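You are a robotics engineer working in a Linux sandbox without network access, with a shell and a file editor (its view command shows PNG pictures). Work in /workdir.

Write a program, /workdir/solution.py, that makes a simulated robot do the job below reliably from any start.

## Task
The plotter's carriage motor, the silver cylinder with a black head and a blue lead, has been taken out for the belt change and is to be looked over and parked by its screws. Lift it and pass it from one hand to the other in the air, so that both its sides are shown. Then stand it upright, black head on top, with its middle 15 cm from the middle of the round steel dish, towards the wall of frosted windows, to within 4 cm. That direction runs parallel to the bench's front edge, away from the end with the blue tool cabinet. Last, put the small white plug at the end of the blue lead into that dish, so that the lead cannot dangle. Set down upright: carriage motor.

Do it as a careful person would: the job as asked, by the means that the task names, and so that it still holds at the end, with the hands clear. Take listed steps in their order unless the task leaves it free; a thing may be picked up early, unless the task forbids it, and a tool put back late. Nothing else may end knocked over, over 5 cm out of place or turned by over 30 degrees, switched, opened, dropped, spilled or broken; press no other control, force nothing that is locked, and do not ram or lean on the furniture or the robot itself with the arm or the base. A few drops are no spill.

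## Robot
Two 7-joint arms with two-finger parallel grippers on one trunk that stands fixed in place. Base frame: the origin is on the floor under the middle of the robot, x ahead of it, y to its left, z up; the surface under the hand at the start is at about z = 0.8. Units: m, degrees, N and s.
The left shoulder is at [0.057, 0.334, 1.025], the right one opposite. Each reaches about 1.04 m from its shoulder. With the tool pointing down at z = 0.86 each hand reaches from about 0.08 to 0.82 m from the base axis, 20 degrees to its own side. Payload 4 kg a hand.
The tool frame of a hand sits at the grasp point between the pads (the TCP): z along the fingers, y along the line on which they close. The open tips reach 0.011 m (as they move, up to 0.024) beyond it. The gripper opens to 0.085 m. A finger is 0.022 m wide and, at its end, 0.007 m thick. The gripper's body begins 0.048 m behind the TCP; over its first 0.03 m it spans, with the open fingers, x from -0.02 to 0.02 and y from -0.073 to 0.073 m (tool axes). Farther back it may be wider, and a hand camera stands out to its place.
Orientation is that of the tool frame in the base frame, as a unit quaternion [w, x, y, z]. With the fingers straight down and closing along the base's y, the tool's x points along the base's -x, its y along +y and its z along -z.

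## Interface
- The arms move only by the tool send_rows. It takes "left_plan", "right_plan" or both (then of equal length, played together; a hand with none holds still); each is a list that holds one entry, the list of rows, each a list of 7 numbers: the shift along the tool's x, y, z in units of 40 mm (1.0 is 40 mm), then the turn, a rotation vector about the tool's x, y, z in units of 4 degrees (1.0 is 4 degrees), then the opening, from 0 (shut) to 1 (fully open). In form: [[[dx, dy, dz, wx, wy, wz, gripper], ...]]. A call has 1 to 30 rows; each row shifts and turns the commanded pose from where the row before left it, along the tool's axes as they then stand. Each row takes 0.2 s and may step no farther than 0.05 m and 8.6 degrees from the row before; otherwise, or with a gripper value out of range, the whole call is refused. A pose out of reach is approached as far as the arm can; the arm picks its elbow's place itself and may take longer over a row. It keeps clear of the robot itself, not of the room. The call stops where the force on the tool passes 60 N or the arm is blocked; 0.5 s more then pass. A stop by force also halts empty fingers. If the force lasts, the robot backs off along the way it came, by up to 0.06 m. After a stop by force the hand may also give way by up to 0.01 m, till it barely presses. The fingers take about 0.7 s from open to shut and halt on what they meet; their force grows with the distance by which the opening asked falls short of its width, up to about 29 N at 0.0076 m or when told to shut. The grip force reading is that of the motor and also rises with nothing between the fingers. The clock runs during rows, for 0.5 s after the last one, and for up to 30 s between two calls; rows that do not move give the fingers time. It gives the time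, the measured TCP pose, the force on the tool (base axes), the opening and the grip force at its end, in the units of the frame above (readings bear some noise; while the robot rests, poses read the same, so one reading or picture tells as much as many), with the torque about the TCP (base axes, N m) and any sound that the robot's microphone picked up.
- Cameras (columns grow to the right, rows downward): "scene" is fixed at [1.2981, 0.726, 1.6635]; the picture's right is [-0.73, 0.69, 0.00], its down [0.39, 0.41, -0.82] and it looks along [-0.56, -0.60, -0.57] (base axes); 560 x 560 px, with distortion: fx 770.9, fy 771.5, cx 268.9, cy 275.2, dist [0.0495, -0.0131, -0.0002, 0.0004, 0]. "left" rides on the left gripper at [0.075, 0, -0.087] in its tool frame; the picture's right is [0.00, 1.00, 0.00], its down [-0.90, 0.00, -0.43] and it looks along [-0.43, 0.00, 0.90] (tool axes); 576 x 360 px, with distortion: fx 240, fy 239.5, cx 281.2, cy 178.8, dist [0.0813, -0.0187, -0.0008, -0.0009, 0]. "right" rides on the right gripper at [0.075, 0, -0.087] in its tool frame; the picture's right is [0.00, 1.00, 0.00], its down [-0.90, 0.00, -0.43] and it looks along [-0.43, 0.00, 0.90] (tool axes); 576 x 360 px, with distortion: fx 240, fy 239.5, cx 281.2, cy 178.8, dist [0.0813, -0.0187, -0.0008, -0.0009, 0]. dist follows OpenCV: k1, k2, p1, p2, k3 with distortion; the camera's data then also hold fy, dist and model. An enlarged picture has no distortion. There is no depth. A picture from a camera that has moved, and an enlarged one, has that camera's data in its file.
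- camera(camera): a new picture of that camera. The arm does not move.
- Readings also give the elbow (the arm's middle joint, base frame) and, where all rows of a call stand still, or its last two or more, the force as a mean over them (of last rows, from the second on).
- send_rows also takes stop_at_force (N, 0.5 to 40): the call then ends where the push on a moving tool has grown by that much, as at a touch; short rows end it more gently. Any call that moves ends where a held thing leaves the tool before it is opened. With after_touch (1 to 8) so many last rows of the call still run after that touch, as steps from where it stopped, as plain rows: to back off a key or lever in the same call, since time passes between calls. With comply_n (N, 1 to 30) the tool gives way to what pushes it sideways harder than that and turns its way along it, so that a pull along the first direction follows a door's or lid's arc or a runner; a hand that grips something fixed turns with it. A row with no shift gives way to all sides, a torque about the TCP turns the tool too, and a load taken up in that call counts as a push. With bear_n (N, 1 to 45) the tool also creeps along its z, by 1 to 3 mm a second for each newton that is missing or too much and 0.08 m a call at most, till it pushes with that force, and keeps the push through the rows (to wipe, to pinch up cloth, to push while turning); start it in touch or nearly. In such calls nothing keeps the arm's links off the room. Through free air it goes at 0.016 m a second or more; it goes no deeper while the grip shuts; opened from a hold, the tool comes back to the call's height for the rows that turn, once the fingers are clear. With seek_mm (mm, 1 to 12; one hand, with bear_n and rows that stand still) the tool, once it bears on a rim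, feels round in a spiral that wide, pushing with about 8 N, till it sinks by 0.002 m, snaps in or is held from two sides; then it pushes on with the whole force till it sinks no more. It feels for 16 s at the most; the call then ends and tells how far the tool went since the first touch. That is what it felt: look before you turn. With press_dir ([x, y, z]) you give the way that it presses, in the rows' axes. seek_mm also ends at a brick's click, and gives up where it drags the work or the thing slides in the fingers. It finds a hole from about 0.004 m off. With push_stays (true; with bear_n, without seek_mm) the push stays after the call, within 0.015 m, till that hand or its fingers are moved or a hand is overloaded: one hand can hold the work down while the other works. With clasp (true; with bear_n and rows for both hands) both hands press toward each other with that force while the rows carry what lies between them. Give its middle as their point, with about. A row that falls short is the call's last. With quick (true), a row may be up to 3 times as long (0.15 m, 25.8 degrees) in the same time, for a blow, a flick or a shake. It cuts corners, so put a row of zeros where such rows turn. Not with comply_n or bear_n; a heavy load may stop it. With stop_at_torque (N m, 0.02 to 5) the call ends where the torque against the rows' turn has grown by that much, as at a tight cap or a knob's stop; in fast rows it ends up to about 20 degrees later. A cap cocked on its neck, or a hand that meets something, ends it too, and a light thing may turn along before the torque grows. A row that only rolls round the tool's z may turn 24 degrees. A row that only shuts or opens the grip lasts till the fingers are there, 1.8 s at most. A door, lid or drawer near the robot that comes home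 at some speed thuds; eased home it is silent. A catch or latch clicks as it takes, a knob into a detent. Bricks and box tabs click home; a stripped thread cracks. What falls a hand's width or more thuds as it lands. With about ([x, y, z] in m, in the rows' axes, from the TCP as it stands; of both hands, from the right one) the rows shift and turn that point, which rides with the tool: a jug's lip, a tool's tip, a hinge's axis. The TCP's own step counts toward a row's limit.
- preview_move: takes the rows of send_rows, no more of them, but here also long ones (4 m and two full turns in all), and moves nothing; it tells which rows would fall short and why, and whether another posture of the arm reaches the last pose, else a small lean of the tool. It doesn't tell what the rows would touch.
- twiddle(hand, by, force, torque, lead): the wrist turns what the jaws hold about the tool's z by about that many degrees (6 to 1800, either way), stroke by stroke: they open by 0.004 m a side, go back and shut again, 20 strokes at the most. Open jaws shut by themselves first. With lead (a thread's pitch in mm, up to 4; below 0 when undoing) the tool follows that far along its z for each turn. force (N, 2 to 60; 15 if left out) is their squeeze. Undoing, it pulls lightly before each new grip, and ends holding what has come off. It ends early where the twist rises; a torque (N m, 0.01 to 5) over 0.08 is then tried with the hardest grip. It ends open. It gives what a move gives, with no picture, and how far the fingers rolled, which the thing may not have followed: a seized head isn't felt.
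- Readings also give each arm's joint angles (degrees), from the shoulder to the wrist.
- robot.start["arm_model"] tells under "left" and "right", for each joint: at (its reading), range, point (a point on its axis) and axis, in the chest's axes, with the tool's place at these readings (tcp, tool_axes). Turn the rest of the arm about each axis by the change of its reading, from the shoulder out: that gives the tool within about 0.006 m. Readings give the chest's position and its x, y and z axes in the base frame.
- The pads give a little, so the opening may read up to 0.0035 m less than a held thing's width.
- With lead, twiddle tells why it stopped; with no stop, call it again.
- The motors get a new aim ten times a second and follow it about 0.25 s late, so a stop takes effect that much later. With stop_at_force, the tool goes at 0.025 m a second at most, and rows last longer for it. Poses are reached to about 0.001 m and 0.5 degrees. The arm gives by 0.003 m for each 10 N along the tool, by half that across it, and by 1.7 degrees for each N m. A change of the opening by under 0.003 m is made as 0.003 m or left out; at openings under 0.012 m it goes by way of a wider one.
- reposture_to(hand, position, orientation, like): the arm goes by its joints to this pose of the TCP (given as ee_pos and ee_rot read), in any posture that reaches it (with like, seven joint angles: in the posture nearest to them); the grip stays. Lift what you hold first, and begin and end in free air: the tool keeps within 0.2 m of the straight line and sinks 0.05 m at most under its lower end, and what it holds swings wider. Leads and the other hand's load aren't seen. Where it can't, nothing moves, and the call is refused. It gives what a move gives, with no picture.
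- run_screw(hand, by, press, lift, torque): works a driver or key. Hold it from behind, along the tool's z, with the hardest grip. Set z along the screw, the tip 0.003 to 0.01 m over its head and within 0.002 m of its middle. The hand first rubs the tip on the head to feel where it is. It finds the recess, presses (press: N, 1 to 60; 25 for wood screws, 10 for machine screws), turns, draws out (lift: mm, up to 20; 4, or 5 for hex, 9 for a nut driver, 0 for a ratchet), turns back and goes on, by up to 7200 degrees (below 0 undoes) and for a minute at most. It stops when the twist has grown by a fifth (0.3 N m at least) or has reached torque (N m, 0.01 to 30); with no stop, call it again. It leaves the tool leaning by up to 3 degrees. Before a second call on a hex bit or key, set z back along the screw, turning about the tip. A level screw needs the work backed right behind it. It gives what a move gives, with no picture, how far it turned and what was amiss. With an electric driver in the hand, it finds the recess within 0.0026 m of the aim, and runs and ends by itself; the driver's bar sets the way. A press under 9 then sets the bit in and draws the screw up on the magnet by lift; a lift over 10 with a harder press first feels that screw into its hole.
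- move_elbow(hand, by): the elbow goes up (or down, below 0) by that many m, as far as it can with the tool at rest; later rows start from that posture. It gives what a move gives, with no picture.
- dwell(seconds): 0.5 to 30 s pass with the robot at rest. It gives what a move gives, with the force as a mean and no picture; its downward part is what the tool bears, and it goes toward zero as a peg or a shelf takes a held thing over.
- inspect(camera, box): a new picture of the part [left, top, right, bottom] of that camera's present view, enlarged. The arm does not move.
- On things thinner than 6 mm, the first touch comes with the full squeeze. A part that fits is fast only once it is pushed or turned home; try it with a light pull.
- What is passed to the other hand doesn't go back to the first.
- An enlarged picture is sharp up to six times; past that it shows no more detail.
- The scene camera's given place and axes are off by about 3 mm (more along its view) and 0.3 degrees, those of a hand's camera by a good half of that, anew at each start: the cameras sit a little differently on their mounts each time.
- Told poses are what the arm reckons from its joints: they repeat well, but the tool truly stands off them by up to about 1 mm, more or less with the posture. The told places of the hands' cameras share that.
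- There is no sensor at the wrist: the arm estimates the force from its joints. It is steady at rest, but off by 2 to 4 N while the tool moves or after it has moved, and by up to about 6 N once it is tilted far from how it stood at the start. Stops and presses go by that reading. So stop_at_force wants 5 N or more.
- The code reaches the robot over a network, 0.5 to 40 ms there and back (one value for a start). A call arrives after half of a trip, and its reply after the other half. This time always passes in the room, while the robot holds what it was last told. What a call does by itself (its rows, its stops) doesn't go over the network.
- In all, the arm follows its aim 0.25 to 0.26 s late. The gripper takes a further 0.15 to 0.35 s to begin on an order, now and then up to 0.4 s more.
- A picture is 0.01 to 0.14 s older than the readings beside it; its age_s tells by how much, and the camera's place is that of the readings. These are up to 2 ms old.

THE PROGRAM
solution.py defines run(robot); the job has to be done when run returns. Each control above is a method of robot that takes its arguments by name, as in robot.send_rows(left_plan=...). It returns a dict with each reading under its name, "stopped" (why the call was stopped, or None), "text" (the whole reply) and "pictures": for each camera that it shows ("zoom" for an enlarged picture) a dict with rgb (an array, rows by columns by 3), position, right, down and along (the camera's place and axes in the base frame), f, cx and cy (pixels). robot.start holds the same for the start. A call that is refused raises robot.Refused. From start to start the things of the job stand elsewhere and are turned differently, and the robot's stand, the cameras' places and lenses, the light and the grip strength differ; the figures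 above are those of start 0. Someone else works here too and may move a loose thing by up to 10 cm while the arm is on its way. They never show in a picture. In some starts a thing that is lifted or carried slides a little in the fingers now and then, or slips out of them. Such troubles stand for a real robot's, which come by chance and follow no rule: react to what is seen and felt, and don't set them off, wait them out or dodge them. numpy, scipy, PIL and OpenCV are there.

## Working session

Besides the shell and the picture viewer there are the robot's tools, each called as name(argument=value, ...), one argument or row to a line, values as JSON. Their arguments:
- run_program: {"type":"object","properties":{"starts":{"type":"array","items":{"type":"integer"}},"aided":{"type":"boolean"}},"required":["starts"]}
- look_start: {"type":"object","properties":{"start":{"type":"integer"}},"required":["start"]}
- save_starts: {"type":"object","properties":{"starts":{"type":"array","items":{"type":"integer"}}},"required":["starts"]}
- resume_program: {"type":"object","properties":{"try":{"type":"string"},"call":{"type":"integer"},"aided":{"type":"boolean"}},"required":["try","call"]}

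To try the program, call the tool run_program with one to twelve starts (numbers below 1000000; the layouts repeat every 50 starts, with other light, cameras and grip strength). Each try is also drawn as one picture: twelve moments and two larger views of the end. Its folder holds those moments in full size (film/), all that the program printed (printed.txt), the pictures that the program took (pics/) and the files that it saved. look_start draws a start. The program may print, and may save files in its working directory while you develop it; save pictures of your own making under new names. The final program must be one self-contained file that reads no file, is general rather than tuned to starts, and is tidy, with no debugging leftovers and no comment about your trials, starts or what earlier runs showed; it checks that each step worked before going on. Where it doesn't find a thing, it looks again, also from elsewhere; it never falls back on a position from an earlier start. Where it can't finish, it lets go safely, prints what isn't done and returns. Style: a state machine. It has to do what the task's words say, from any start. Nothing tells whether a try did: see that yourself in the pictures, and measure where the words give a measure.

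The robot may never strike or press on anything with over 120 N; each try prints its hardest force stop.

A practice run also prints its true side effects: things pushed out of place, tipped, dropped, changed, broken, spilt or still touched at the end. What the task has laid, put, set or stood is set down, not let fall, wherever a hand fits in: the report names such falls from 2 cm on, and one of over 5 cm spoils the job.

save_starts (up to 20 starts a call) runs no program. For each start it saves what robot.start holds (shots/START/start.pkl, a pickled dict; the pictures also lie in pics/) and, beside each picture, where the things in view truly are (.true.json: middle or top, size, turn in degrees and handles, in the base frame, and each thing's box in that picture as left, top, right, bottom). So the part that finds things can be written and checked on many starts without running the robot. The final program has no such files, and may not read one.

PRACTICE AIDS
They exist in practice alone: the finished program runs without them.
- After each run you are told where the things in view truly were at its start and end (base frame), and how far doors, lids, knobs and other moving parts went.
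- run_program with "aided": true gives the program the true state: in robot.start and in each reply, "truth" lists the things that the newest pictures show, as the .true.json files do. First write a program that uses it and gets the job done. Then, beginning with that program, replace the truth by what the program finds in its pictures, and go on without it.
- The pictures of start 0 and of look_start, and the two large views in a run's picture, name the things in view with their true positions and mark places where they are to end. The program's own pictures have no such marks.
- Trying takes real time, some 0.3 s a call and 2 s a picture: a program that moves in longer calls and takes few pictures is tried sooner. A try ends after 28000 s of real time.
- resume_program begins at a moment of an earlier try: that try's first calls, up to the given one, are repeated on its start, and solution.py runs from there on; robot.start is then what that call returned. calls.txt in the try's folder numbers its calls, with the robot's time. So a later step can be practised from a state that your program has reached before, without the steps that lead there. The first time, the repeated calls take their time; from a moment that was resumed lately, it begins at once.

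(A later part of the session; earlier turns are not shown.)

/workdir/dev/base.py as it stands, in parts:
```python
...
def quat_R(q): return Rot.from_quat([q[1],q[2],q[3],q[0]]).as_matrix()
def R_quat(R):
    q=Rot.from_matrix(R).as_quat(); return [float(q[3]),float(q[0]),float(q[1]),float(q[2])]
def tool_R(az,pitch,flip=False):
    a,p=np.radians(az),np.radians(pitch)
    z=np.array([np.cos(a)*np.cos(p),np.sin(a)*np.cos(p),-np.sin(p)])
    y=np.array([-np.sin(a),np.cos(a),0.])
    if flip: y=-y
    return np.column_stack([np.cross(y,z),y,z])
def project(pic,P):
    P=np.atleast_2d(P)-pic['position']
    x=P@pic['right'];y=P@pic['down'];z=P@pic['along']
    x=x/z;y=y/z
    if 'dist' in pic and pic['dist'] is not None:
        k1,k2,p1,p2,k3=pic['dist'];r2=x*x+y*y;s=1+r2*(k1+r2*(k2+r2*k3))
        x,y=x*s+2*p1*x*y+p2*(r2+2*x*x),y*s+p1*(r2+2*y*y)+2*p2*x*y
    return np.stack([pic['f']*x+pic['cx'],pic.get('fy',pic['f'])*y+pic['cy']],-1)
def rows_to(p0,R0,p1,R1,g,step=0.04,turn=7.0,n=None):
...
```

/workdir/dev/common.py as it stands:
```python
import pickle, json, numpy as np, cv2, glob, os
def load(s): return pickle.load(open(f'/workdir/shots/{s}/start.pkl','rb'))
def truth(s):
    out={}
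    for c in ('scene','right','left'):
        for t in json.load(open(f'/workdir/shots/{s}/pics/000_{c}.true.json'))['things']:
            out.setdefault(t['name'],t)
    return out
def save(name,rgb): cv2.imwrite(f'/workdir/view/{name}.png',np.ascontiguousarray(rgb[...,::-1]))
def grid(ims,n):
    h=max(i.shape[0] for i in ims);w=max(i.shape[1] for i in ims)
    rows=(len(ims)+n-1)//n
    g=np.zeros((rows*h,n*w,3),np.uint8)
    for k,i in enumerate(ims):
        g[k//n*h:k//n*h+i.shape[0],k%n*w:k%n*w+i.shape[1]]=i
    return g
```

View /workdir/view/a.png

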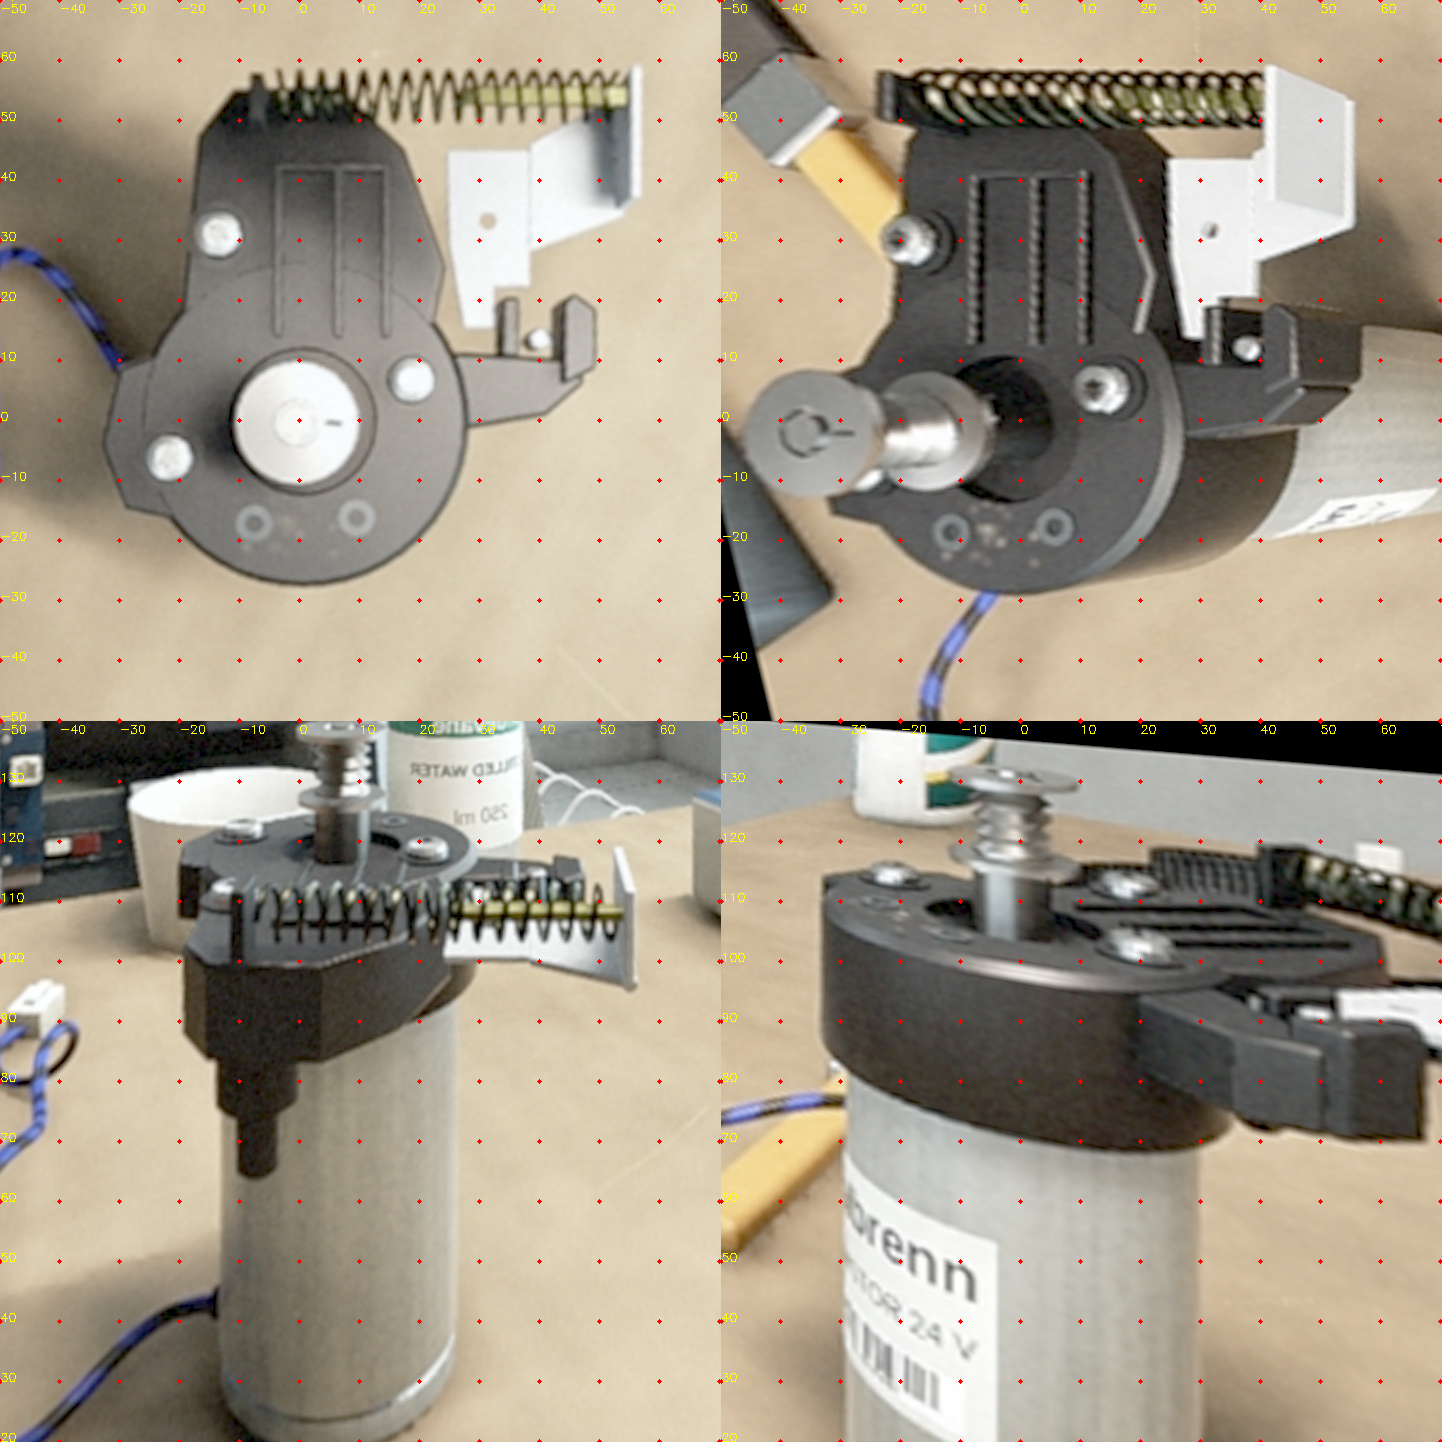

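```bash
cd /workdir/dev; python3 -c "
from common import *
from base import *
np.set_printoptions(precision=3,suppress=True,linewidth=200)
for s in range(40):
    d=load(s);o=[]
    for h in ('left','right'):
        R=quat_R(d[h+'_ee_rot']);p=d['pictures'][h]
        o+=[R.T@(p['position']-d[h+'_ee_pos']),R.T@p['along'],R.T@p['right']] if h=='left' else [R.T@(p['position']-d[h+'_ee_pos'])]
    print(s,*o,p['f'],p['rgb'].shape[:2],d['pictures']['scene']['rgb'].shape[:2],d['left_joint angles'][6],d['right_joint angles'][6],round(d['left_width'],4))
save('b',grid([load(s)['pictures'][h]['rgb'] for s in range(1,7) for h in ('right','left')],3))
"
```

```text
0 [ 0.075  0.    -0.087] [-0.431 -0.001  0.902] [-0.001  1.     0.   ] [ 0.075  0.    -0.088] 240.0 (360, 576) (560, 560) 134.7 149.8 0.0852
1 [ 0.075  0.001 -0.087] [-0.432 -0.     0.902] [0.    1.    0.001] [ 0.075  0.    -0.088] 240.0 (360, 576) (560, 560) 144.2 143.8 0.0853
2 [ 0.075 -0.    -0.087] [-0.429 -0.001  0.903] [0.001 1.    0.001] [ 0.075 -0.    -0.088] 240.0 (360, 576) (560, 560) 149.7 145.4 0.0852
3 [ 0.074  0.001 -0.087] [-0.432  0.     0.902] [-0.001  1.    -0.001] [ 0.075  0.    -0.088] 240.0 (360, 576) (560, 560) 146.1 148.7 0.0851
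4 [ 0.076  0.001 -0.087] [-0.429 -0.002  0.903] [-0.001  1.     0.002] [ 0.076 -0.    -0.088] 240.0 (360, 576) (560, 560) 149.7 149.6 0.0851
5 [ 0.075  0.001 -0.087] [-0.431  0.     0.903] [-0.001  1.    -0.   ] [ 0.075  0.    -0.088] 240.0 (360, 576) (560, 560) 152.8 144.1 0.0851
6 [ 0.074 -0.    -0.087] [-0.43   0.002  0.903] [-0.     1.    -0.002] [ 0.075  0.    -0.088] 240.0 (360, 576) (560, 560) 143.0 140.9 0.0853
7 [ 0.076  0.001 -0.087] [-0.432  0.     0.902] [ 0.  1. -0.] [ 0.076  0.    -0.088] 240.0 (360, 576) (560, 560) 151.7 141.2 0.0853
8 [ 0.074 -0.    -0.087] [-0.43  -0.     0.903] [0.002 1.    0.001] [ 0.075  0.    -0.088] 240.0 (360, 576) (560, 560) 163.5 143.4 0.0853
9 [ 0.074 -0.    -0.087] [-0.43   0.001  0.903] [ 0.001  1.    -0.001] [ 0.075  0.    -0.089] 240.0 (360, 576) (560, 560) 140.3 142.5 0.0852
10 [ 0.074  0.    -0.087] [-0.431 -0.     0.902] [0. 1. 0.] [ 0.075  0.    -0.089] 240.0 (360, 576) (560, 560) 145.8 152.0 0.0851
11 [ 0.075  0.001 -0.087] [-0.429 -0.     0.903] [0. 1. 0.] [ 0.076  0.    -0.088] 240.0 (360, 576) (560, 560) 143.5 145.1 0.0851
12 [ 0.075  0.001 -0.087] [-0.43   0.002  0.903] [ 0.001  1.    -0.001] [ 0.075  0.    -0.088] 240.0 (360, 576) (560, 560) 138.1 143.4 0.0851
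13 [ 0.076  0.001 -0.087] [-0.431 -0.     0.903] [0.001 1.    0.001] [ 0.075  0.    -0.088] 240.0 (360, 576) (560, 560) 141.8 149.0 0.0851
14 [ 0.074  0.    -0.087] [-0.432  0.003  0.902] [-0.001  1.    -0.004] [ 0.075  0.    -0.088] 240.0 (360, 576) (560, 560) 149.7 146.2 0.0853
15 [ 0.075 -0.001 -0.087] [-0.429  0.001  0.903] [-0.     1.    -0.002] [ 0.075 -0.001 -0.088] 240.0 (360, 576) (560, 560) 152.4 146.9 0.0851
16 [ 0.076  0.    -0.087] [-0.431 -0.001  0.902] [0.001 1.    0.001] [ 0.075  0.    -0.088] 240.0 (360, 576) (560, 560) 143.5 141.6 0.0851
17 [ 0.074  0.001 -0.087] [-0.432  0.     0.902] [-0.001  1.    -0.   ] [ 0.075  0.    -0.088] 240.0 (360, 576) (560, 560) 142.1 142.9 0.0851
18 [ 0.074 -0.001 -0.087] [-0.432  0.     0.902] [0.001 1.    0.   ] [ 0.075  0.    -0.088] 240.0 (360, 576) (560, 560) 147.1 141.8 0.0851
19 [ 0.076 -0.    -0.087] [-0.431 -0.     0.902] [0. 1. 0.] [ 0.075 -0.    -0.088] 240.0 (360, 576) (560, 560) 148.1 142.5 0.0851
20 [ 0.075 -0.001 -0.087] [-0.429  0.001  0.903] [-0.001  1.    -0.001] [ 0.075 -0.    -0.088] 240.0 (360, 576) (560, 560) 140.0 149.6 0.0853
21 [ 0.074  0.001 -0.087] [-0.431 -0.     0.902] [-0.  1.  0.] [ 0.075  0.    -0.088] 240.0 (360, 576) (560, 560) 153.4 142.3 0.0852
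22 [ 0.074  0.    -0.087] [-0.431 -0.001  0.902] [-0.     1.     0.001] [ 0.075 -0.    -0.088] 240.0 (360, 576) (560, 560) 160.5 150.4 0.0853
23 [ 0.076 -0.    -0.087] [-0.43  -0.     0.903] [0. 1. 0.] [ 0.075 -0.    -0.088] 240.0 (360, 576) (560, 560) 129.2 145.1 0.0852
24 [ 0.075 -0.    -0.087] [-0.43  -0.001  0.903] [0.    1.    0.001] [ 0.075  0.    -0.088] 240.0 (360, 576) (560, 560) 158.7 142.5 0.0853
25 [ 0.075 -0.    -0.087] [-0.434 -0.002  0.901] [-0.001  1.     0.002] [ 0.075  0.    -0.088] 240.0 (360, 576) (560, 560) 156.2 141.4 0.0851
26 [ 0.075 -0.    -0.087] [-0.431 -0.     0.903] [-0.001  1.    -0.   ] [ 0.075 -0.    -0.088] 240.0 (360, 576) (560, 560) 142.7 143.2 0.0853
27 [ 0.074 -0.    -0.087] [-0.431  0.001  0.902] [-0.     1.    -0.001] [ 0.075 -0.    -0.089] 240.0 (360, 576) (560, 560) 153.7 148.0 0.0853
28 [ 0.075 -0.001 -0.087] [-0.43   0.001  0.903] [-0.     1.    -0.001] [ 0.075 -0.    -0.088] 240.0 (360, 576) (560, 560) 141.7 142.6 0.0852
29 [ 0.074 -0.    -0.087] [-0.429 -0.002  0.903] [-0.002  1.     0.002] [ 0.075 -0.    -0.088] 240.0 (360, 576) (560, 560) 141.2 139.5 0.0851
30 [ 0.076  0.    -0.087] [-0.432 -0.001  0.902] [0.001 1.    0.002] [ 0.075 -0.    -0.089] 240.0 (360, 576) (560, 560) 138.9 144.4 0.0851
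31 [ 0.076  0.    -0.087] [-0.43  -0.     0.903] [-0.  1.  0.] [ 0.075 -0.    -0.088] 240.0 (360, 576) (560, 560) 150.8 147.7 0.0852
32 [ 0.074 -0.    -0.087] [-0.428  0.     0.904] [ 0.001  1.    -0.   ] [ 0.075  0.    -0.088] 240.0 (360, 576) (560, 560) 148.0 143.3 0.0853
33 [ 0.076 -0.    -0.087] [-0.428 -0.002  0.904] [-0.001  1.     0.002] [ 0.075 -0.    -0.088] 240.0 (360, 576) (560, 560) 138.1 149.6 0.0853
34 [ 0.076 -0.001 -0.087] [-0.43   0.001  0.903] [ 0.001  1.    -0.001] [ 0.075  0.    -0.088] 240.0 (360, 576) (560, 560) 162.4 140.0 0.0852
35 [ 0.074  0.    -0.087] [-0.43   0.001  0.903] [-0.001  1.    -0.001] [ 0.075  0.    -0.088] 240.0 (360, 576) (560, 560) 145.9 142.6 0.0852
36 [ 0.074 -0.    -0.086] [-0.431  0.002  0.902] [ 0.001  1.    -0.001] [ 0.075  0.    -0.088] 240.0 (360, 576) (560, 560) 143.9 143.7 0.0851
37 [ 0.076 -0.    -0.087] [-0.43   0.     0.903] [ 0.  1. -0.] [ 0.075 -0.    -0.088] 240.0 (360, 576) (560, 560) 146.1 143.1 0.0852
38 [ 0.074 -0.001 -0.087] [-0.43   0.     0.903] [ 0.  1. -0.] [ 0.075  0.    -0.088] 240.0 (360, 576) (560, 560) 160.4 146.2 0.0852
39 [ 0.076  0.001 -0.087] [-0.431  0.     0.902] [0.001 1.    0.   ] [ 0.076  0.    -0.088] 240.0 (360, 576) (560, 560) 143.5 145.2 0.0853
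```

View /workdir/view/b.png

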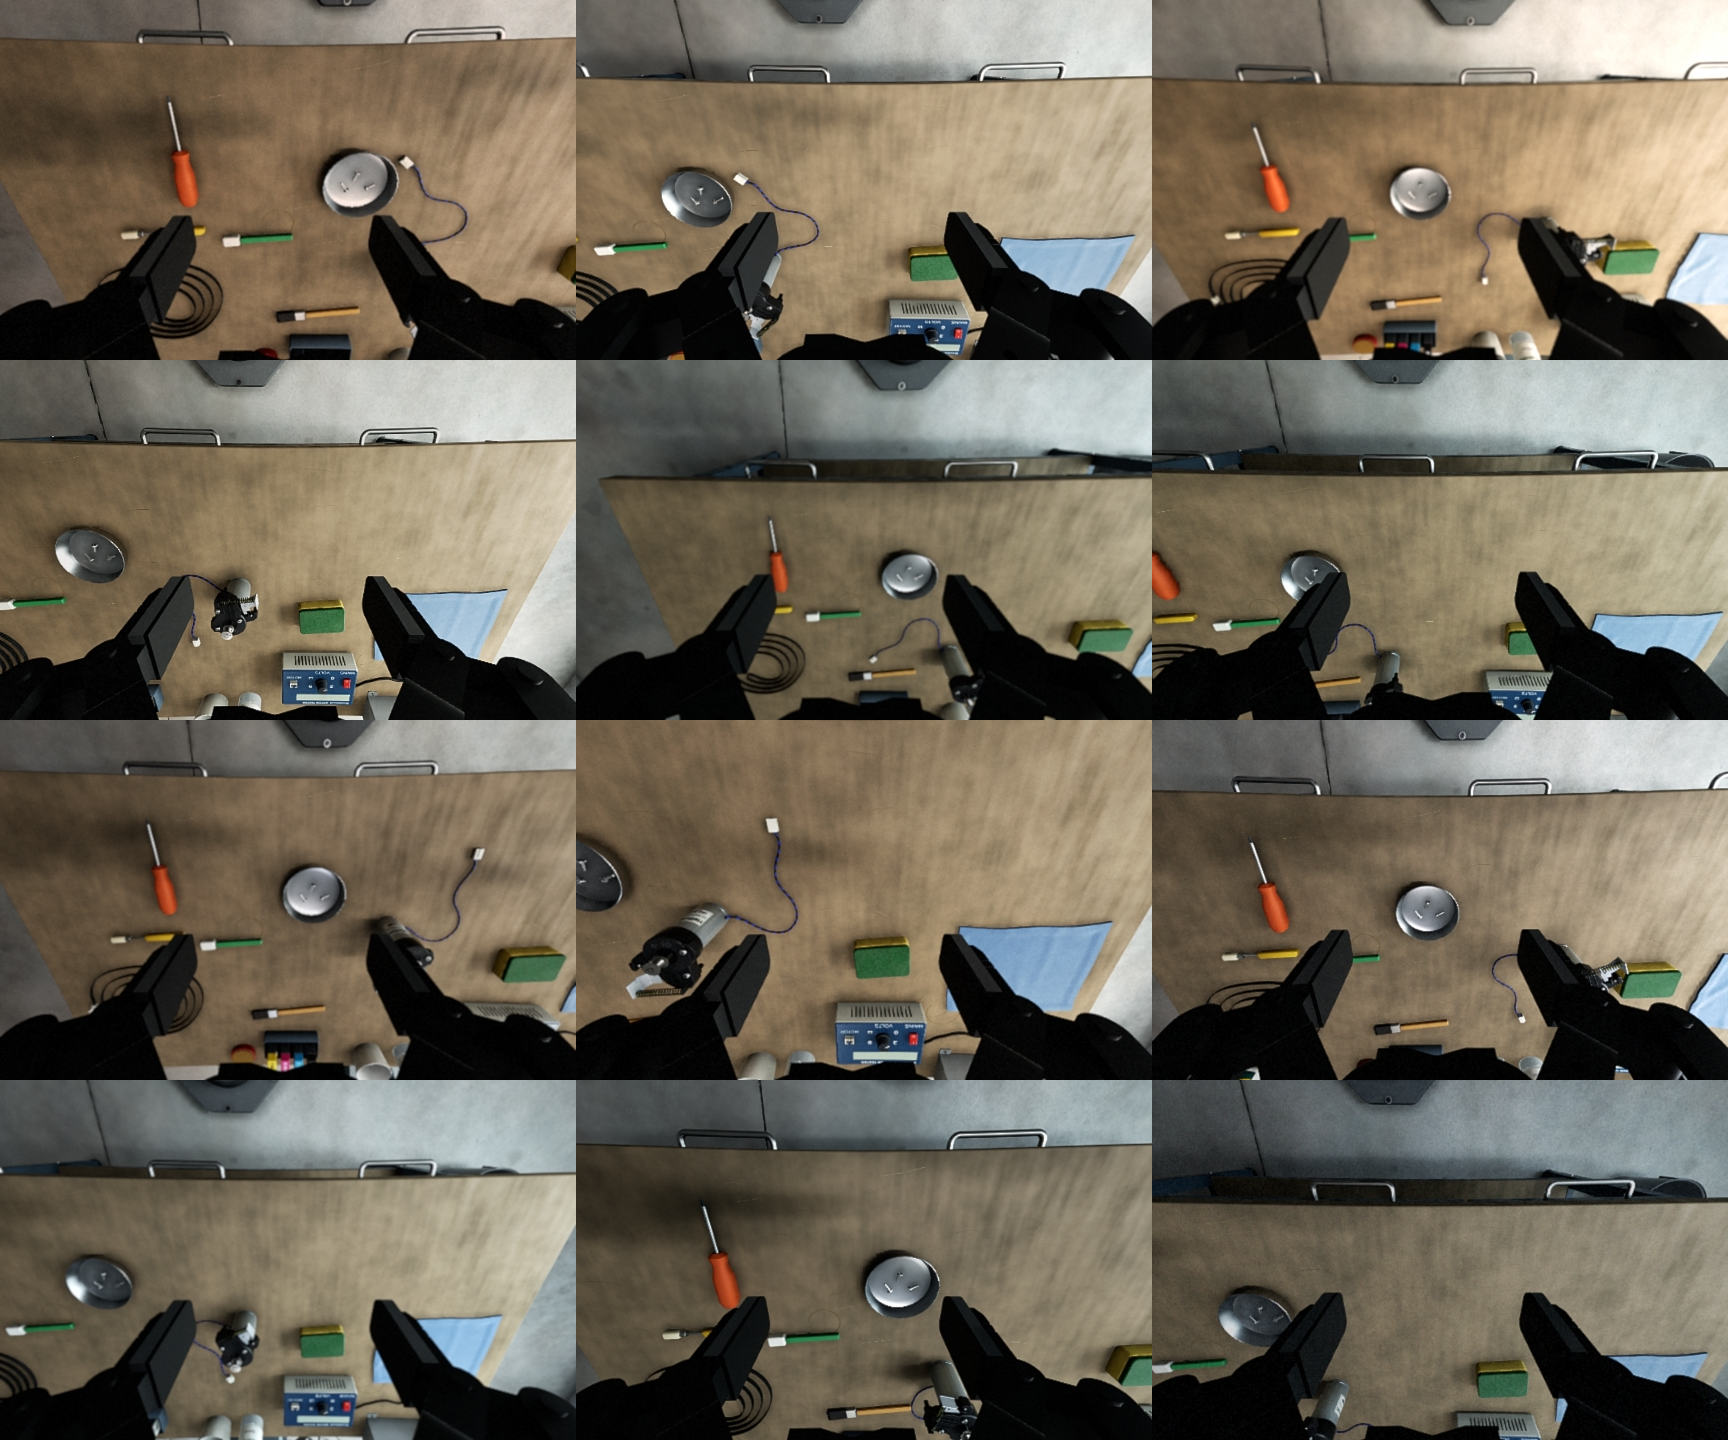

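```bash
cd /workdir; cat dev/base.py > solution.py; cat >> solution.py <<'E'
import pickle
def run(robot):
    out=[]
    def go(hand,p,R):
        return robot.reposture_to(hand=hand,position=list(map(float,p)),orientation=R_quat(R))
    go('right',[0.55,-0.3,1.1],tool_R(60,0,True))
    for az,g in [(0,1),(-90,1),(-90,0.56),(-135,0.56)]:
        s=go('left',[0.62,0.1,1.0],tool_R(az,90,False))
        s=robot.send_rows(left_plan=[[[0,0,0,0,0,0,g]]*4])
        s=go('right',[0.62,-0.16,1.02],tool_R(90,-10,True))
        r=robot.camera(camera='right')
        z=robot.inspect(camera='right',box=[120,0,450,230])
        sc=robot.camera(camera='scene')
        out.append((s['left_ee_pos'],s['left_ee_rot'],s['left_width'],r['pictures']['right'],z['pictures']['zoom'],sc['pictures']['scene']))
    for k in range(3):
        r=robot.send_rows(left_plan=[[[0,0,0,0,0,0,1]]]);print(r['t'],r['left_ee_pos'],r['left_ee_rot'],r['left_width'])
    r=robot.preview_move(left_plan=[[[0,0,-3,0,0,0,1],[-20,0,0,0,0,0,1]]]);print(r)
    pickle.dump(out,open('pics.pkl','wb'))
E
```

```text
(no output)
```

run_program(
  starts=[8],
  aided=true,
)

```text
start 8: the program crashed; ended at 9 s after 4 calls; force stops 0; side effects: none; picture: runs/004_start8/film.png
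truly, at the start (base frame, m): carriage motor middle [0.853, 0.1, 0.859], turned 70.0 degrees; service bench top [0.77, 0.07, 0.8], turned -90.0 degrees; motor lead plug middle [0.799, 0.175, 0.806], turned 90.0 degrees; steel parts dish middle [0.63, -0.08, 0.813], turned -90.0 degrees; cover screw middle [0.62, -0.083, 0.807], turned -135.0 degrees; cover screw middle [0.64, -0.099, 0.807], turned 100.0 degrees; cover screw middle [0.639, -0.058, 0.807], turned -130.0 degrees; tension spring middle [0.821, 0.126, 0.912], turned 70.0 degrees; sponge middle [0.785, 0.35, 0.816]; rear mount screw middle [0.829, 0.083, 0.908], turned 70.0 degrees; middle bench drawer middle [0.61, 0.07, 0.691], slid to 0.0 (shut 0.0, open 0.33); star screwdriver middle [0.584, -0.35, 0.813], turned -90.0 degrees; right mount screw middle [0.863, 0.105, 0.908], turned 70.0 degrees; left bench drawer middle [0.61, 0.491, 0.691], slid to 0.0 (shut 0.0, open 0.33); motor pulley middle [0.863, 0.085, 0.92], turned to -0.0 degrees (shut 0.0, open 360.0)
truly, at the end (base frame, m): carriage motor middle [0.853, 0.1, 0.859], turned 70.0 degrees; service bench top [0.77, 0.07, 0.8], turned -90.0 degrees; motor lead plug middle [0.799, 0.175, 0.806], turned 90.0 degrees; steel parts dish middle [0.63, -0.08, 0.813], turned -90.0 degrees; tension spring middle [0.821, 0.126, 0.912], turned 70.0 degrees; rear mount screw middle [0.829, 0.083, 0.908], turned 70.0 degrees; cover screw middle [0.639, -0.058, 0.807], turned -130.0 degrees; motor pulley middle [0.863, 0.085, 0.92], turned to -0.0 degrees (shut 0.0, open 360.0); right mount screw middle [0.863, 0.105, 0.908], turned 70.0 degrees; left mount screw middle [0.861, 0.063, 0.908], turned 70.0 degrees; cover screw middle [0.62, -0.083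, 0.807], turned -135.0 degrees; cover screw middle [0.64, -0.099, 0.807], turned 100.0 degrees; star screwdriver middle [0.584, -0.35, 0.813], turned -90.0 degrees; middle bench drawer middle [0.61, 0.07, 0.691], slid to 0.0 (shut 0.0, open 0.33); motor lead middle [0.862, 0.125, 0.803]; sponge middle [0.785, 0.35, 0.816]
truly, parts that move: middle bench drawer slides from 0 (shut) to 330 (open) mm: 0 at the start, 0 to 0 on the way, 0 at the end; left bench drawer slides from 0 (shut) to 330 (open) mm: 0 at the start, 0 to 0 on the way, 0 at the end; motor pulley turns from 0 (shut) to 360 (open) degrees: -0 at the start, -0 to -0 on the way, -0 at the end; right bench drawer slides from 0 (shut) to 330 (open) mm: 0 at the start, 0 to 0 on the way, 0 at the end
Traceback (most recent call last):
  File "solution.py", line 38, in run
    s=go('right',[0.62,-0.16,1.02],tool_R(90,-10,True))
  File "solution.py", line 33, in go
    return robot.reposture_to(hand=hand,position=list(map(float,p)),orientation=R_quat(R))
           ~~~~~~~~~~~~~~~~~~^^^^^^^^^^^^^^^^^^^^^^^^^^^^^^^^^^^^^^^^^^^^^^^^^^^^^^^^^^^^^
Refused: it found no way there; nothing moved
```

```bash
cd /workdir/dev; cat >> base.py <<'E'
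class Chain:
    def __init__(s,model,chest,axes):
        A=np.array(axes).T
        s.q0=np.radians(model['at']);s.axis=np.array(model['axis'])@A.T
        s.axis/=np.linalg.norm(s.axis,axis=1,keepdims=True)
        s.point=np.array(model['point'])@A.T+chest
        s.tcp=A@model['tcp']+chest;s.R=A@np.array(model['tool_axes']).T
        s.lo,s.hi=np.radians(model['range']).T
    def fk(s,q):
        q=np.atleast_2d(q);n=len(q)
        R=np.tile(np.eye(3),(n,1,1));t=np.zeros((n,3));ax=[];pt=[]
        for i in range(7):
            ax.append(R@s.axis[i]);pt.append(R@s.point[i]+t)
            Q=Rot.from_rotvec((q[:,i]-s.q0[i])[:,None]*s.axis[i]).as_matrix()
            R=R@Q;t=pt[-1]-R@s.point[i]
        return R@s.tcp+t,R@s.R,np.stack(ax,1),np.stack(pt,1)
    def ik(s,p,R,q,it=60,margin=0.1):
        q=np.atleast_2d(q).copy()
        for k in range(it):
            P,Q,ax,pt=s.fk(q)
            e=np.c_[p-P,0.25*Rot.from_matrix(R@Q.transpose(0,2,1)).as_rotvec()]
            J=np.concatenate([np.cross(ax,P[:,None]-pt),0.25*ax],2)
            d=(J@np.linalg.solve(J.transpose(0,2,1)@J+4e-4*np.eye(6),e[...,None]))[...,0]
            d*=np.minimum(1,0.4/(np.abs(d).max(1,keepdims=True)+1e-9))
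            q=np.clip(q+d,s.lo+margin,s.hi-margin)
        return q,np.linalg.norm(e,axis=1),pt
E
python3 -c "
from common import *
from base import *
np.set_printoptions(precision=3,suppress=True,linewidth=200)
d=load(0)
for h,q in (('left',[-4.4, 68.5, 7.2, 84.4, 75.4, -89.8, -28.1]),('right',[7.1, 33.4, 27.3, 67.7, 120.0, -83.4, -85.6])):
  c=Chain(d['arm_model'][h],d['chest position'],d['chest axes'])
  P,R,ax,pt=c.fk(np.radians(q));print(P,R_quat(R[0]),pt)
  P,R,ax,pt=c.fk(np.zeros(7));print(P,R,ax,pt)
rng=np.random.default_rng(0)
for p,R in (([0.62,-0.16,1.02],tool_R(90,-10,True)),([0.55,-0.12,1.02],tool_R(90,0,True))):
  q,e,pt=c.ik(np.array(p),R,rng.uniform(c.lo,c.hi,(50,7)));print((e<1e-3).sum(),e.min())
"
```

```text
[[0.696 0.118 0.899]] [0.40542280348564597, 0.5802154650832579, -0.4049636763672136, 0.5787804292779849] [[[0.06  0.33  0.896]
  [0.06  0.335 1.025]
  [0.254 0.357 1.102]
  [0.45  0.365 1.178]
  [0.543 0.392 0.994]
  [0.59  0.409 0.9  ]
  [0.647 0.252 0.9  ]]]
[[0.06  0.329 2.07 ]] [[[-1. -0.  0.]
  [ 0. -1. -0.]
  [ 0. -0.  1.]]] [[[ 0.  0. -1.]
  [ 0.  1.  0.]
  [-0. -0.  1.]
  [ 0.  1.  0.]
  [ 0.  0.  1.]
  [ 0.  1. -0.]
  [ 0. -0.  1.]]] [[[0.06  0.33  0.896]
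  [0.06  0.335 1.025]
  [0.06  0.342 1.235]
  [0.06  0.335 1.446]
  [0.06  0.329 1.654]
  [0.06  0.329 1.76 ]
  [0.06  0.329 1.927]]]
[[ 0.665 -0.194  1.111]] [-0.21952528650689979, 0.7564029547541103, 0.5311549332957533, 0.31231019109036284] [[[ 0.06  -0.33   0.896]
  [ 0.061 -0.335  1.025]
  [ 0.176 -0.327  1.2  ]
  [ 0.293 -0.307  1.374]
  [ 0.491 -0.366  1.345]
  [ 0.591 -0.399  1.33 ]
  [ 0.631 -0.288  1.211]]]
[[ 0.06  -0.329  2.069]] [[[-1. -0.  0.]
  [ 0. -1. -0.]
  [ 0. -0.  1.]]] [[[ 0.  0.  1.]
  [ 0.  1.  0.]
  [-0. -0. -1.]
  [ 0.  1.  0.]
  [ 0. -0. -1.]
  [ 0.  1.  0.]
  [-0.  0. -1.]]] [[[ 0.06  -0.33   0.896]
  [ 0.06  -0.335  1.025]
  [ 0.06  -0.342  1.235]
  [ 0.06  -0.335  1.446]
  [ 0.06  -0.329  1.654]
  [ 0.06  -0.329  1.76 ]
  [ 0.06  -0.329  1.927]]]
18 2.42608771517756e-16
20 3.702620206194073e-16
```

```bash
cd /workdir; cat dev/base.py > solution.py; cat >> solution.py <<'E'
import pickle
def run(robot):
    out=[]
    S=dict(robot.start)
    def go(hand,p,R):
        p0=np.array(S[hand+'_ee_pos']);R0=quat_R(S[hand+'_ee_rot'])
        rows=rows_to(p0,R0,np.array(p),R,1)
        while rows:
            r=robot.send_rows(**{hand+'_plan':[rows[:30]]});S.update(r);rows=rows[30:]
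            print(r['t'],r['stopped'],r[hand+'_ee_pos'],p,r[hand+'_joint angles'],r[hand+'_elbow'],r['text'].split('\n')[-4:-2])
    S.update(robot.reposture_to(hand='right',position=[0.55,-0.3,1.1],orientation=R_quat(tool_R(60,0,True))))
    go('right',[0.55,-0.16,1.02],tool_R(90,0,True))
    for az,g in [(0,1),(-90,1),(-90,0.56),(-135,0.56)]:
        go('left',[0.55,0.1,1.0],tool_R(az,90,False))
        s=robot.send_rows(left_plan=[[[0,0,0,0,0,0,g]]*4]);S.update(s)
        r=robot.camera(camera='right')
        z=robot.inspect(camera='right',box=[120,0,450,230])
        sc=robot.camera(camera='scene')
        out.append((s['left_ee_pos'],s['left_ee_rot'],s['left_width'],r['pictures']['right'],z['pictures']['zoom'],sc['pictures']['scene']))
    pickle.dump(out,open('pics.pkl','wb'))
    for k in range(3):
        r=robot.send_rows(left_plan=[[[0,0,0,0,0,0,1]]]);print(r['t'],r['left_ee_pos'],r['left_ee_rot'],r['left_width'])
    r=robot.preview_move(left_plan=[[[0,0,-3,0,0,0,1],[-20,0,0,0,0,0,1]]]);print(r)
E
```

```text
(no output)
```

run_program(
  starts=[8],
  aided=true,
)

```text
start 8: the program ran to its end; ended at 25 s after 26 calls; force stops 0; side effects: none; picture: runs/005_start8/film.png
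truly, at the start (base frame, m): carriage motor middle [0.853, 0.1, 0.859], turned 70.0 degrees; service bench top [0.77, 0.07, 0.8], turned -90.0 degrees; motor lead plug middle [0.799, 0.175, 0.806], turned 90.0 degrees; steel parts dish middle [0.63, -0.08, 0.813], turned -90.0 degrees; cover screw middle [0.62, -0.083, 0.807], turned -135.0 degrees; cover screw middle [0.64, -0.099, 0.807], turned 100.0 degrees; cover screw middle [0.639, -0.058, 0.807], turned -130.0 degrees; tension spring middle [0.821, 0.126, 0.912], turned 70.0 degrees; sponge middle [0.785, 0.35, 0.816]; rear mount screw middle [0.829, 0.083, 0.908], turned 70.0 degrees; middle bench drawer middle [0.61, 0.07, 0.691], slid to 0.0 (shut 0.0, open 0.33); star screwdriver middle [0.584, -0.35, 0.813], turned -90.0 degrees; right mount screw middle [0.863, 0.105, 0.908], turned 70.0 degrees; left bench drawer middle [0.61, 0.491, 0.691], slid to 0.0 (shut 0.0, open 0.33); motor pulley middle [0.863, 0.085, 0.92], turned to -0.0 degrees (shut 0.0, open 360.0)
truly, at the end (base frame, m): carriage motor middle [0.853, 0.1, 0.859], turned 70.0 degrees; service bench top [0.77, 0.07, 0.8], turned -90.0 degrees; motor lead plug middle [0.799, 0.175, 0.806], turned 90.0 degrees; steel parts dish middle [0.63, -0.08, 0.813], turned -90.0 degrees; cover screw middle [0.62, -0.083, 0.807], turned -135.0 degrees; cover screw middle [0.64, -0.099, 0.807], turned 100.0 degrees; cover screw middle [0.639, -0.058, 0.807], turned -130.0 degrees; tension spring middle [0.821, 0.126, 0.912], turned 70.0 degrees; star screwdriver middle [0.584, -0.35, 0.813], turned -90.0 degrees; rear mount screw middle [0.829, 0.083, 0.908], turned 70.0 degrees; foam swab middle [0.745, -0.242, 0.806], turned -87.0 degrees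; middle bench drawer middle [0.61, 0.07, 0.691], slid to 0.0 (shut 0.0, open 0.33); motor pulley middle [0.863, 0.085, 0.92], turned to -0.0 degrees (shut 0.0, open 360.0); right mount screw middle [0.863, 0.105, 0.908], turned 70.0 degrees; left mount screw middle [0.861, 0.063, 0.908], turned 70.0 degrees; felt oiler middle [0.728, -0.405, 0.807], turned -87.0 degrees
truly, parts that move: middle bench drawer slides from 0 (shut) to 330 (open) mm: 0 at the start, 0 to 0 on the way, 0 at the end; left bench drawer slides from 0 (shut) to 330 (open) mm: 0 at the start, 0 to 0 on the way, 0 at the end; motor pulley turns from 0 (shut) to 360 (open) degrees: -0 at the start, -0 to -0 on the way, -0 at the end; right bench drawer slides from 0 (shut) to 330 (open) mm: 0 at the start, 0 to 0 on the way, 0 at the end
 2 (row 1: joint 6, 7 at its end (1 is at the shoulder); short by 0.111 m and 0.0 degrees; no clear posture reaches the last pose from here)', 'truth': [{'name': 'carriage motor', 'centre': [0.853, 0.1, 0.859], 'size': [0.088, 0.085, 0.118], 'yaw': 70.0, 'tilt': 0, 'foot_top_z': [0.8, 0.917]}, {'name': 'service bench', 'top': [0.77, 0.07, 0.8], 'size': [1.36, 0.64], 'yaw': -90.0}, {'name': 'motor lead plug', 'centre': [0.799, 0.175, 0.806], 'size': [0.012, 0.012, 0.018], 'yaw': 90.0, 'tilt': 90, 'foot_top_z': [0.8, 0.812]}, {'name': 'steel parts dish', 'centre': [0.63, -0.08, 0.813], 'size': [0.112, 0.109, 0.027], 'yaw': -90.0, 'tilt': 0, 'foot_top_z': [0.8, 0.827]}, {'name': 'cover screw', 'centre': [0.62, -0.083, 0.807], 'size': [0.009, 0.009, 0.017], 'yaw': -135.0, 'tilt': 80, 'foot_top_z': [0.8, 0.814]}, {'name': 'cover screw', 'centre': [0.64, -0.099, 0.807], 'size': [0.009, 0.009, 0.017], 'yaw': 100.0, 'tilt': 80, 'foot_top_z': [0.8, 0.814]}, {'name': 'cover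 screw', 'centre': [0.639, -0.058, 0.807], 'size': [0.009, 0.009, 0.017], 'yaw': -130.0, 'tilt': 80, 'foot_top_z': [0.8, 0.814]}, {'name': 'tension spring', 'centre': [0.821, 0.126, 0.912], 'size': [0.056, 0.01, 0.009], 'yaw': 70.0, 'tilt': 0, 'foot_top_z': [0.908, 0.917]}, {'name': 'star screwdriver', 'centre': [0.584, -0.35, 0.813], 'size': [0.027, 0.027, 0.168], 'yaw': -90.0, 'tilt': 90, 'foot_top_z': [0.8, 0.827]}, {'name': 'rear mount screw', 'centre': [0.829, 0.083, 0.908], 'size': [0.008, 0.009, 0.003], 'yaw': 70.0, 'tilt': 0, 'foot_top_z': [0.906, 0.909]}, {'name': 'foam swab', 'centre': [0.745, -0.242, 0.806], 'size': [0.125, 0.02, 0.014], 'yaw': -87.0, 'tilt': 1, 'foot_top_z': [0.798, 0.815]}, {'name': 'middle bench drawer', 'centre': [0.61, 0.07, 0.691], 'handles': [[0.422, 0.07, 0.705]], 'moves': 'slides', 'axis': [-1.0, 0.0, 0.0], 'now': 0.0, 'shut_open': [0.0, 0.33]}, {'name': 'motor pulley', 'centre': [0.863, 0.085, 0.92], 'moves': 'turns', 'axis': [0.0, 0.0, 1.0], 'pivot': [0.863, 0.085, 0.92], 'now': -0.0, 'shut_open': [0.0, 360.0]}, {'name': 'right mount screw', 'centre': [0.863, 0.105, 0.908], 'size': [0.008, 0.009, 0.003], 'yaw': 70.0, 'tilt': 0, 'foot_top_z': [0.906, 0.909]}, {'name': 'left mount screw', 'centre': [0.861, 0.063, 0.908], 'size': [0.008, 0.009, 0.003], 'yaw': 70.0, 'tilt': 0, 'foot_top_z': [0.906, 0.909]}, {'name': 'felt oiler', 'centre': [0.728, -0.405, 0.807], 'size': [0.14, 0.014, 0.014], 'yaw': -87.0, 'tilt': 0, 'foot_top_z': [0.8, 0.814]}], 'pictures': {}}
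```

```bash
cd /workdir; cut -c1-400 runs/005_start8/printed.txt; cd dev;  cat > meas3.py <<'E'
from common import *
from base import *
o=pickle.load(open('../runs/005_start8/pics.pkl','rb'))
def rect(k,e1,pic=3,a0=-0.12,a1=0.12,b0=-0.28,b1=0.04,s=2200):
    pos,rot,w=o[k][:3];pic=o[k][pic];R=quat_R(rot)
    a,b=np.meshgrid(np.arange(a0,a1,1/s),np.arange(b0,b1,1/s))
    L=a[...,None]*np.array(e1)+b[...,None]*np.array([0,0,1])
    uv=project(pic,L.reshape(-1,3)@R.T+pos).reshape(*a.shape,2).astype(np.float32)
    im=cv2.remap(pic['rgb'],uv[...,0],uv[...,1],cv2.INTER_CUBIC)
    im=(255*(im/255.)**0.45).astype(np.uint8)
    for g in np.arange(-0.3,0.15,0.02):
        x=int((g-a0)*s);y=int((g-b0)*s)
        for h in np.arange(-0.3,0.15,0.02):
            cv2.circle(im,(x,int((h-b0)*s)),2,(255,0,0),-1)
        cv2.putText(im,str(round(g*1000)),(x-10,12),0,0.4,(255,0,255));cv2.putText(im,str(round(g*1000)),(0,y),0,0.4,(255,0,255))
    print(R.T@(pic['position']-pos))
    return im
save('a',grid([rect(0,(1,0,0)),rect(1,(0,1,0)),rect(2,(0,1,0)),(255*(o[3][4]['rgb']/255)**.5).astype(np.uint8),o[0][5]['rgb'],o[2][5]['rgb']],3))
E
python3 meas3.py
```

```text
6.7 None [0.5498, -0.1592, 1.0199] [0.55, -0.16, 1.02] [-31.1, 56.1, -25.3, 93.0, -64.9, 82.6, 141.9] [0.3549, -0.515, 1.2621] ['right_elbow: [0.3549, -0.515, 1.2621]', "right joints allow a turn about the tool's z of: [320.0, -130.0]"]
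9.0 None [0.55, 0.1009, 0.9998] [0.55, 0.1, 1.0] [12.1, 36.0, -24.7, 67.7, 14.5, 79.2, 144.8] [0.301, 0.285, 1.3672] ['right_elbow: [0.3541, -0.514, 1.263]', "left joints allow a turn about the tool's z of: [50.0, -360.0]"]
14.3 None [0.549, 0.0998, 0.9994] [0.55, 0.1, 1.0] [-2.4, 72.4, -113.2, 67.4, 81.5, 117.4, 175.2] [0.4581, 0.3609, 1.1581] ['right_elbow: [0.3541, -0.514, 1.263]', "left joints allow a turn about the tool's z of: [0.0, -360.0]"]
16.5 None [0.5479, 0.0996, 0.9995] [0.55, 0.1, 1.0] [-2.4, 72.3, -113.1, 67.7, 81.3, 117.4, 175.4] [0.4579, 0.3611, 1.1581] ['right_elbow: [0.3541, -0.514, 1.263]', "left joints allow a turn about the tool's z of: [0.0, -360.0]"]
19.9 None [0.5479, 0.0996, 0.9995] [0.55, 0.1, 1.0] [-2.4, 72.3, -113.1, 67.6, 81.3, 117.4, 175.4] [0.4579, 0.3611, 1.1581] ['right_elbow: [0.3541, -0.514, 1.263]', "left joints allow a turn about the tool's z of: [0.0, -360.0]"]
23.3 [0.5479, 0.0996, 0.9995] [0.002, 0.548, 0.837, 0.002] 0.0853
24.1 [0.5479, 0.0996, 0.9995] [0.002, 0.548, 0.837, 0.002] 0.0853
24.8 [0.5479, 0.0996, 0.9995] [0.002, 0.548, 0.837, 0.002] 0.0853
{'stopped': None, 'text': 'left hand would fall short: row 1, 2 (row 1: joint 6, 7 at its end (1 is at the shoulder); short by 0.111 m and 0.0 degrees; no clear posture reaches the last pose from here)', 'left hand would fall short': 'row 1, 2 (row 1: joint 6, 7 at its end (1 is at the shoulder); short by 0.111 m and 0.0 degrees; no clear posture reaches the last pose from here)', 'truth': [{'name
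[ 3.000e-04 -3.464e-01 -9.640e-02]
[-0.31620383 -0.13992891 -0.0976804 ]
[-0.31791894 -0.13627532 -0.09728867]
```

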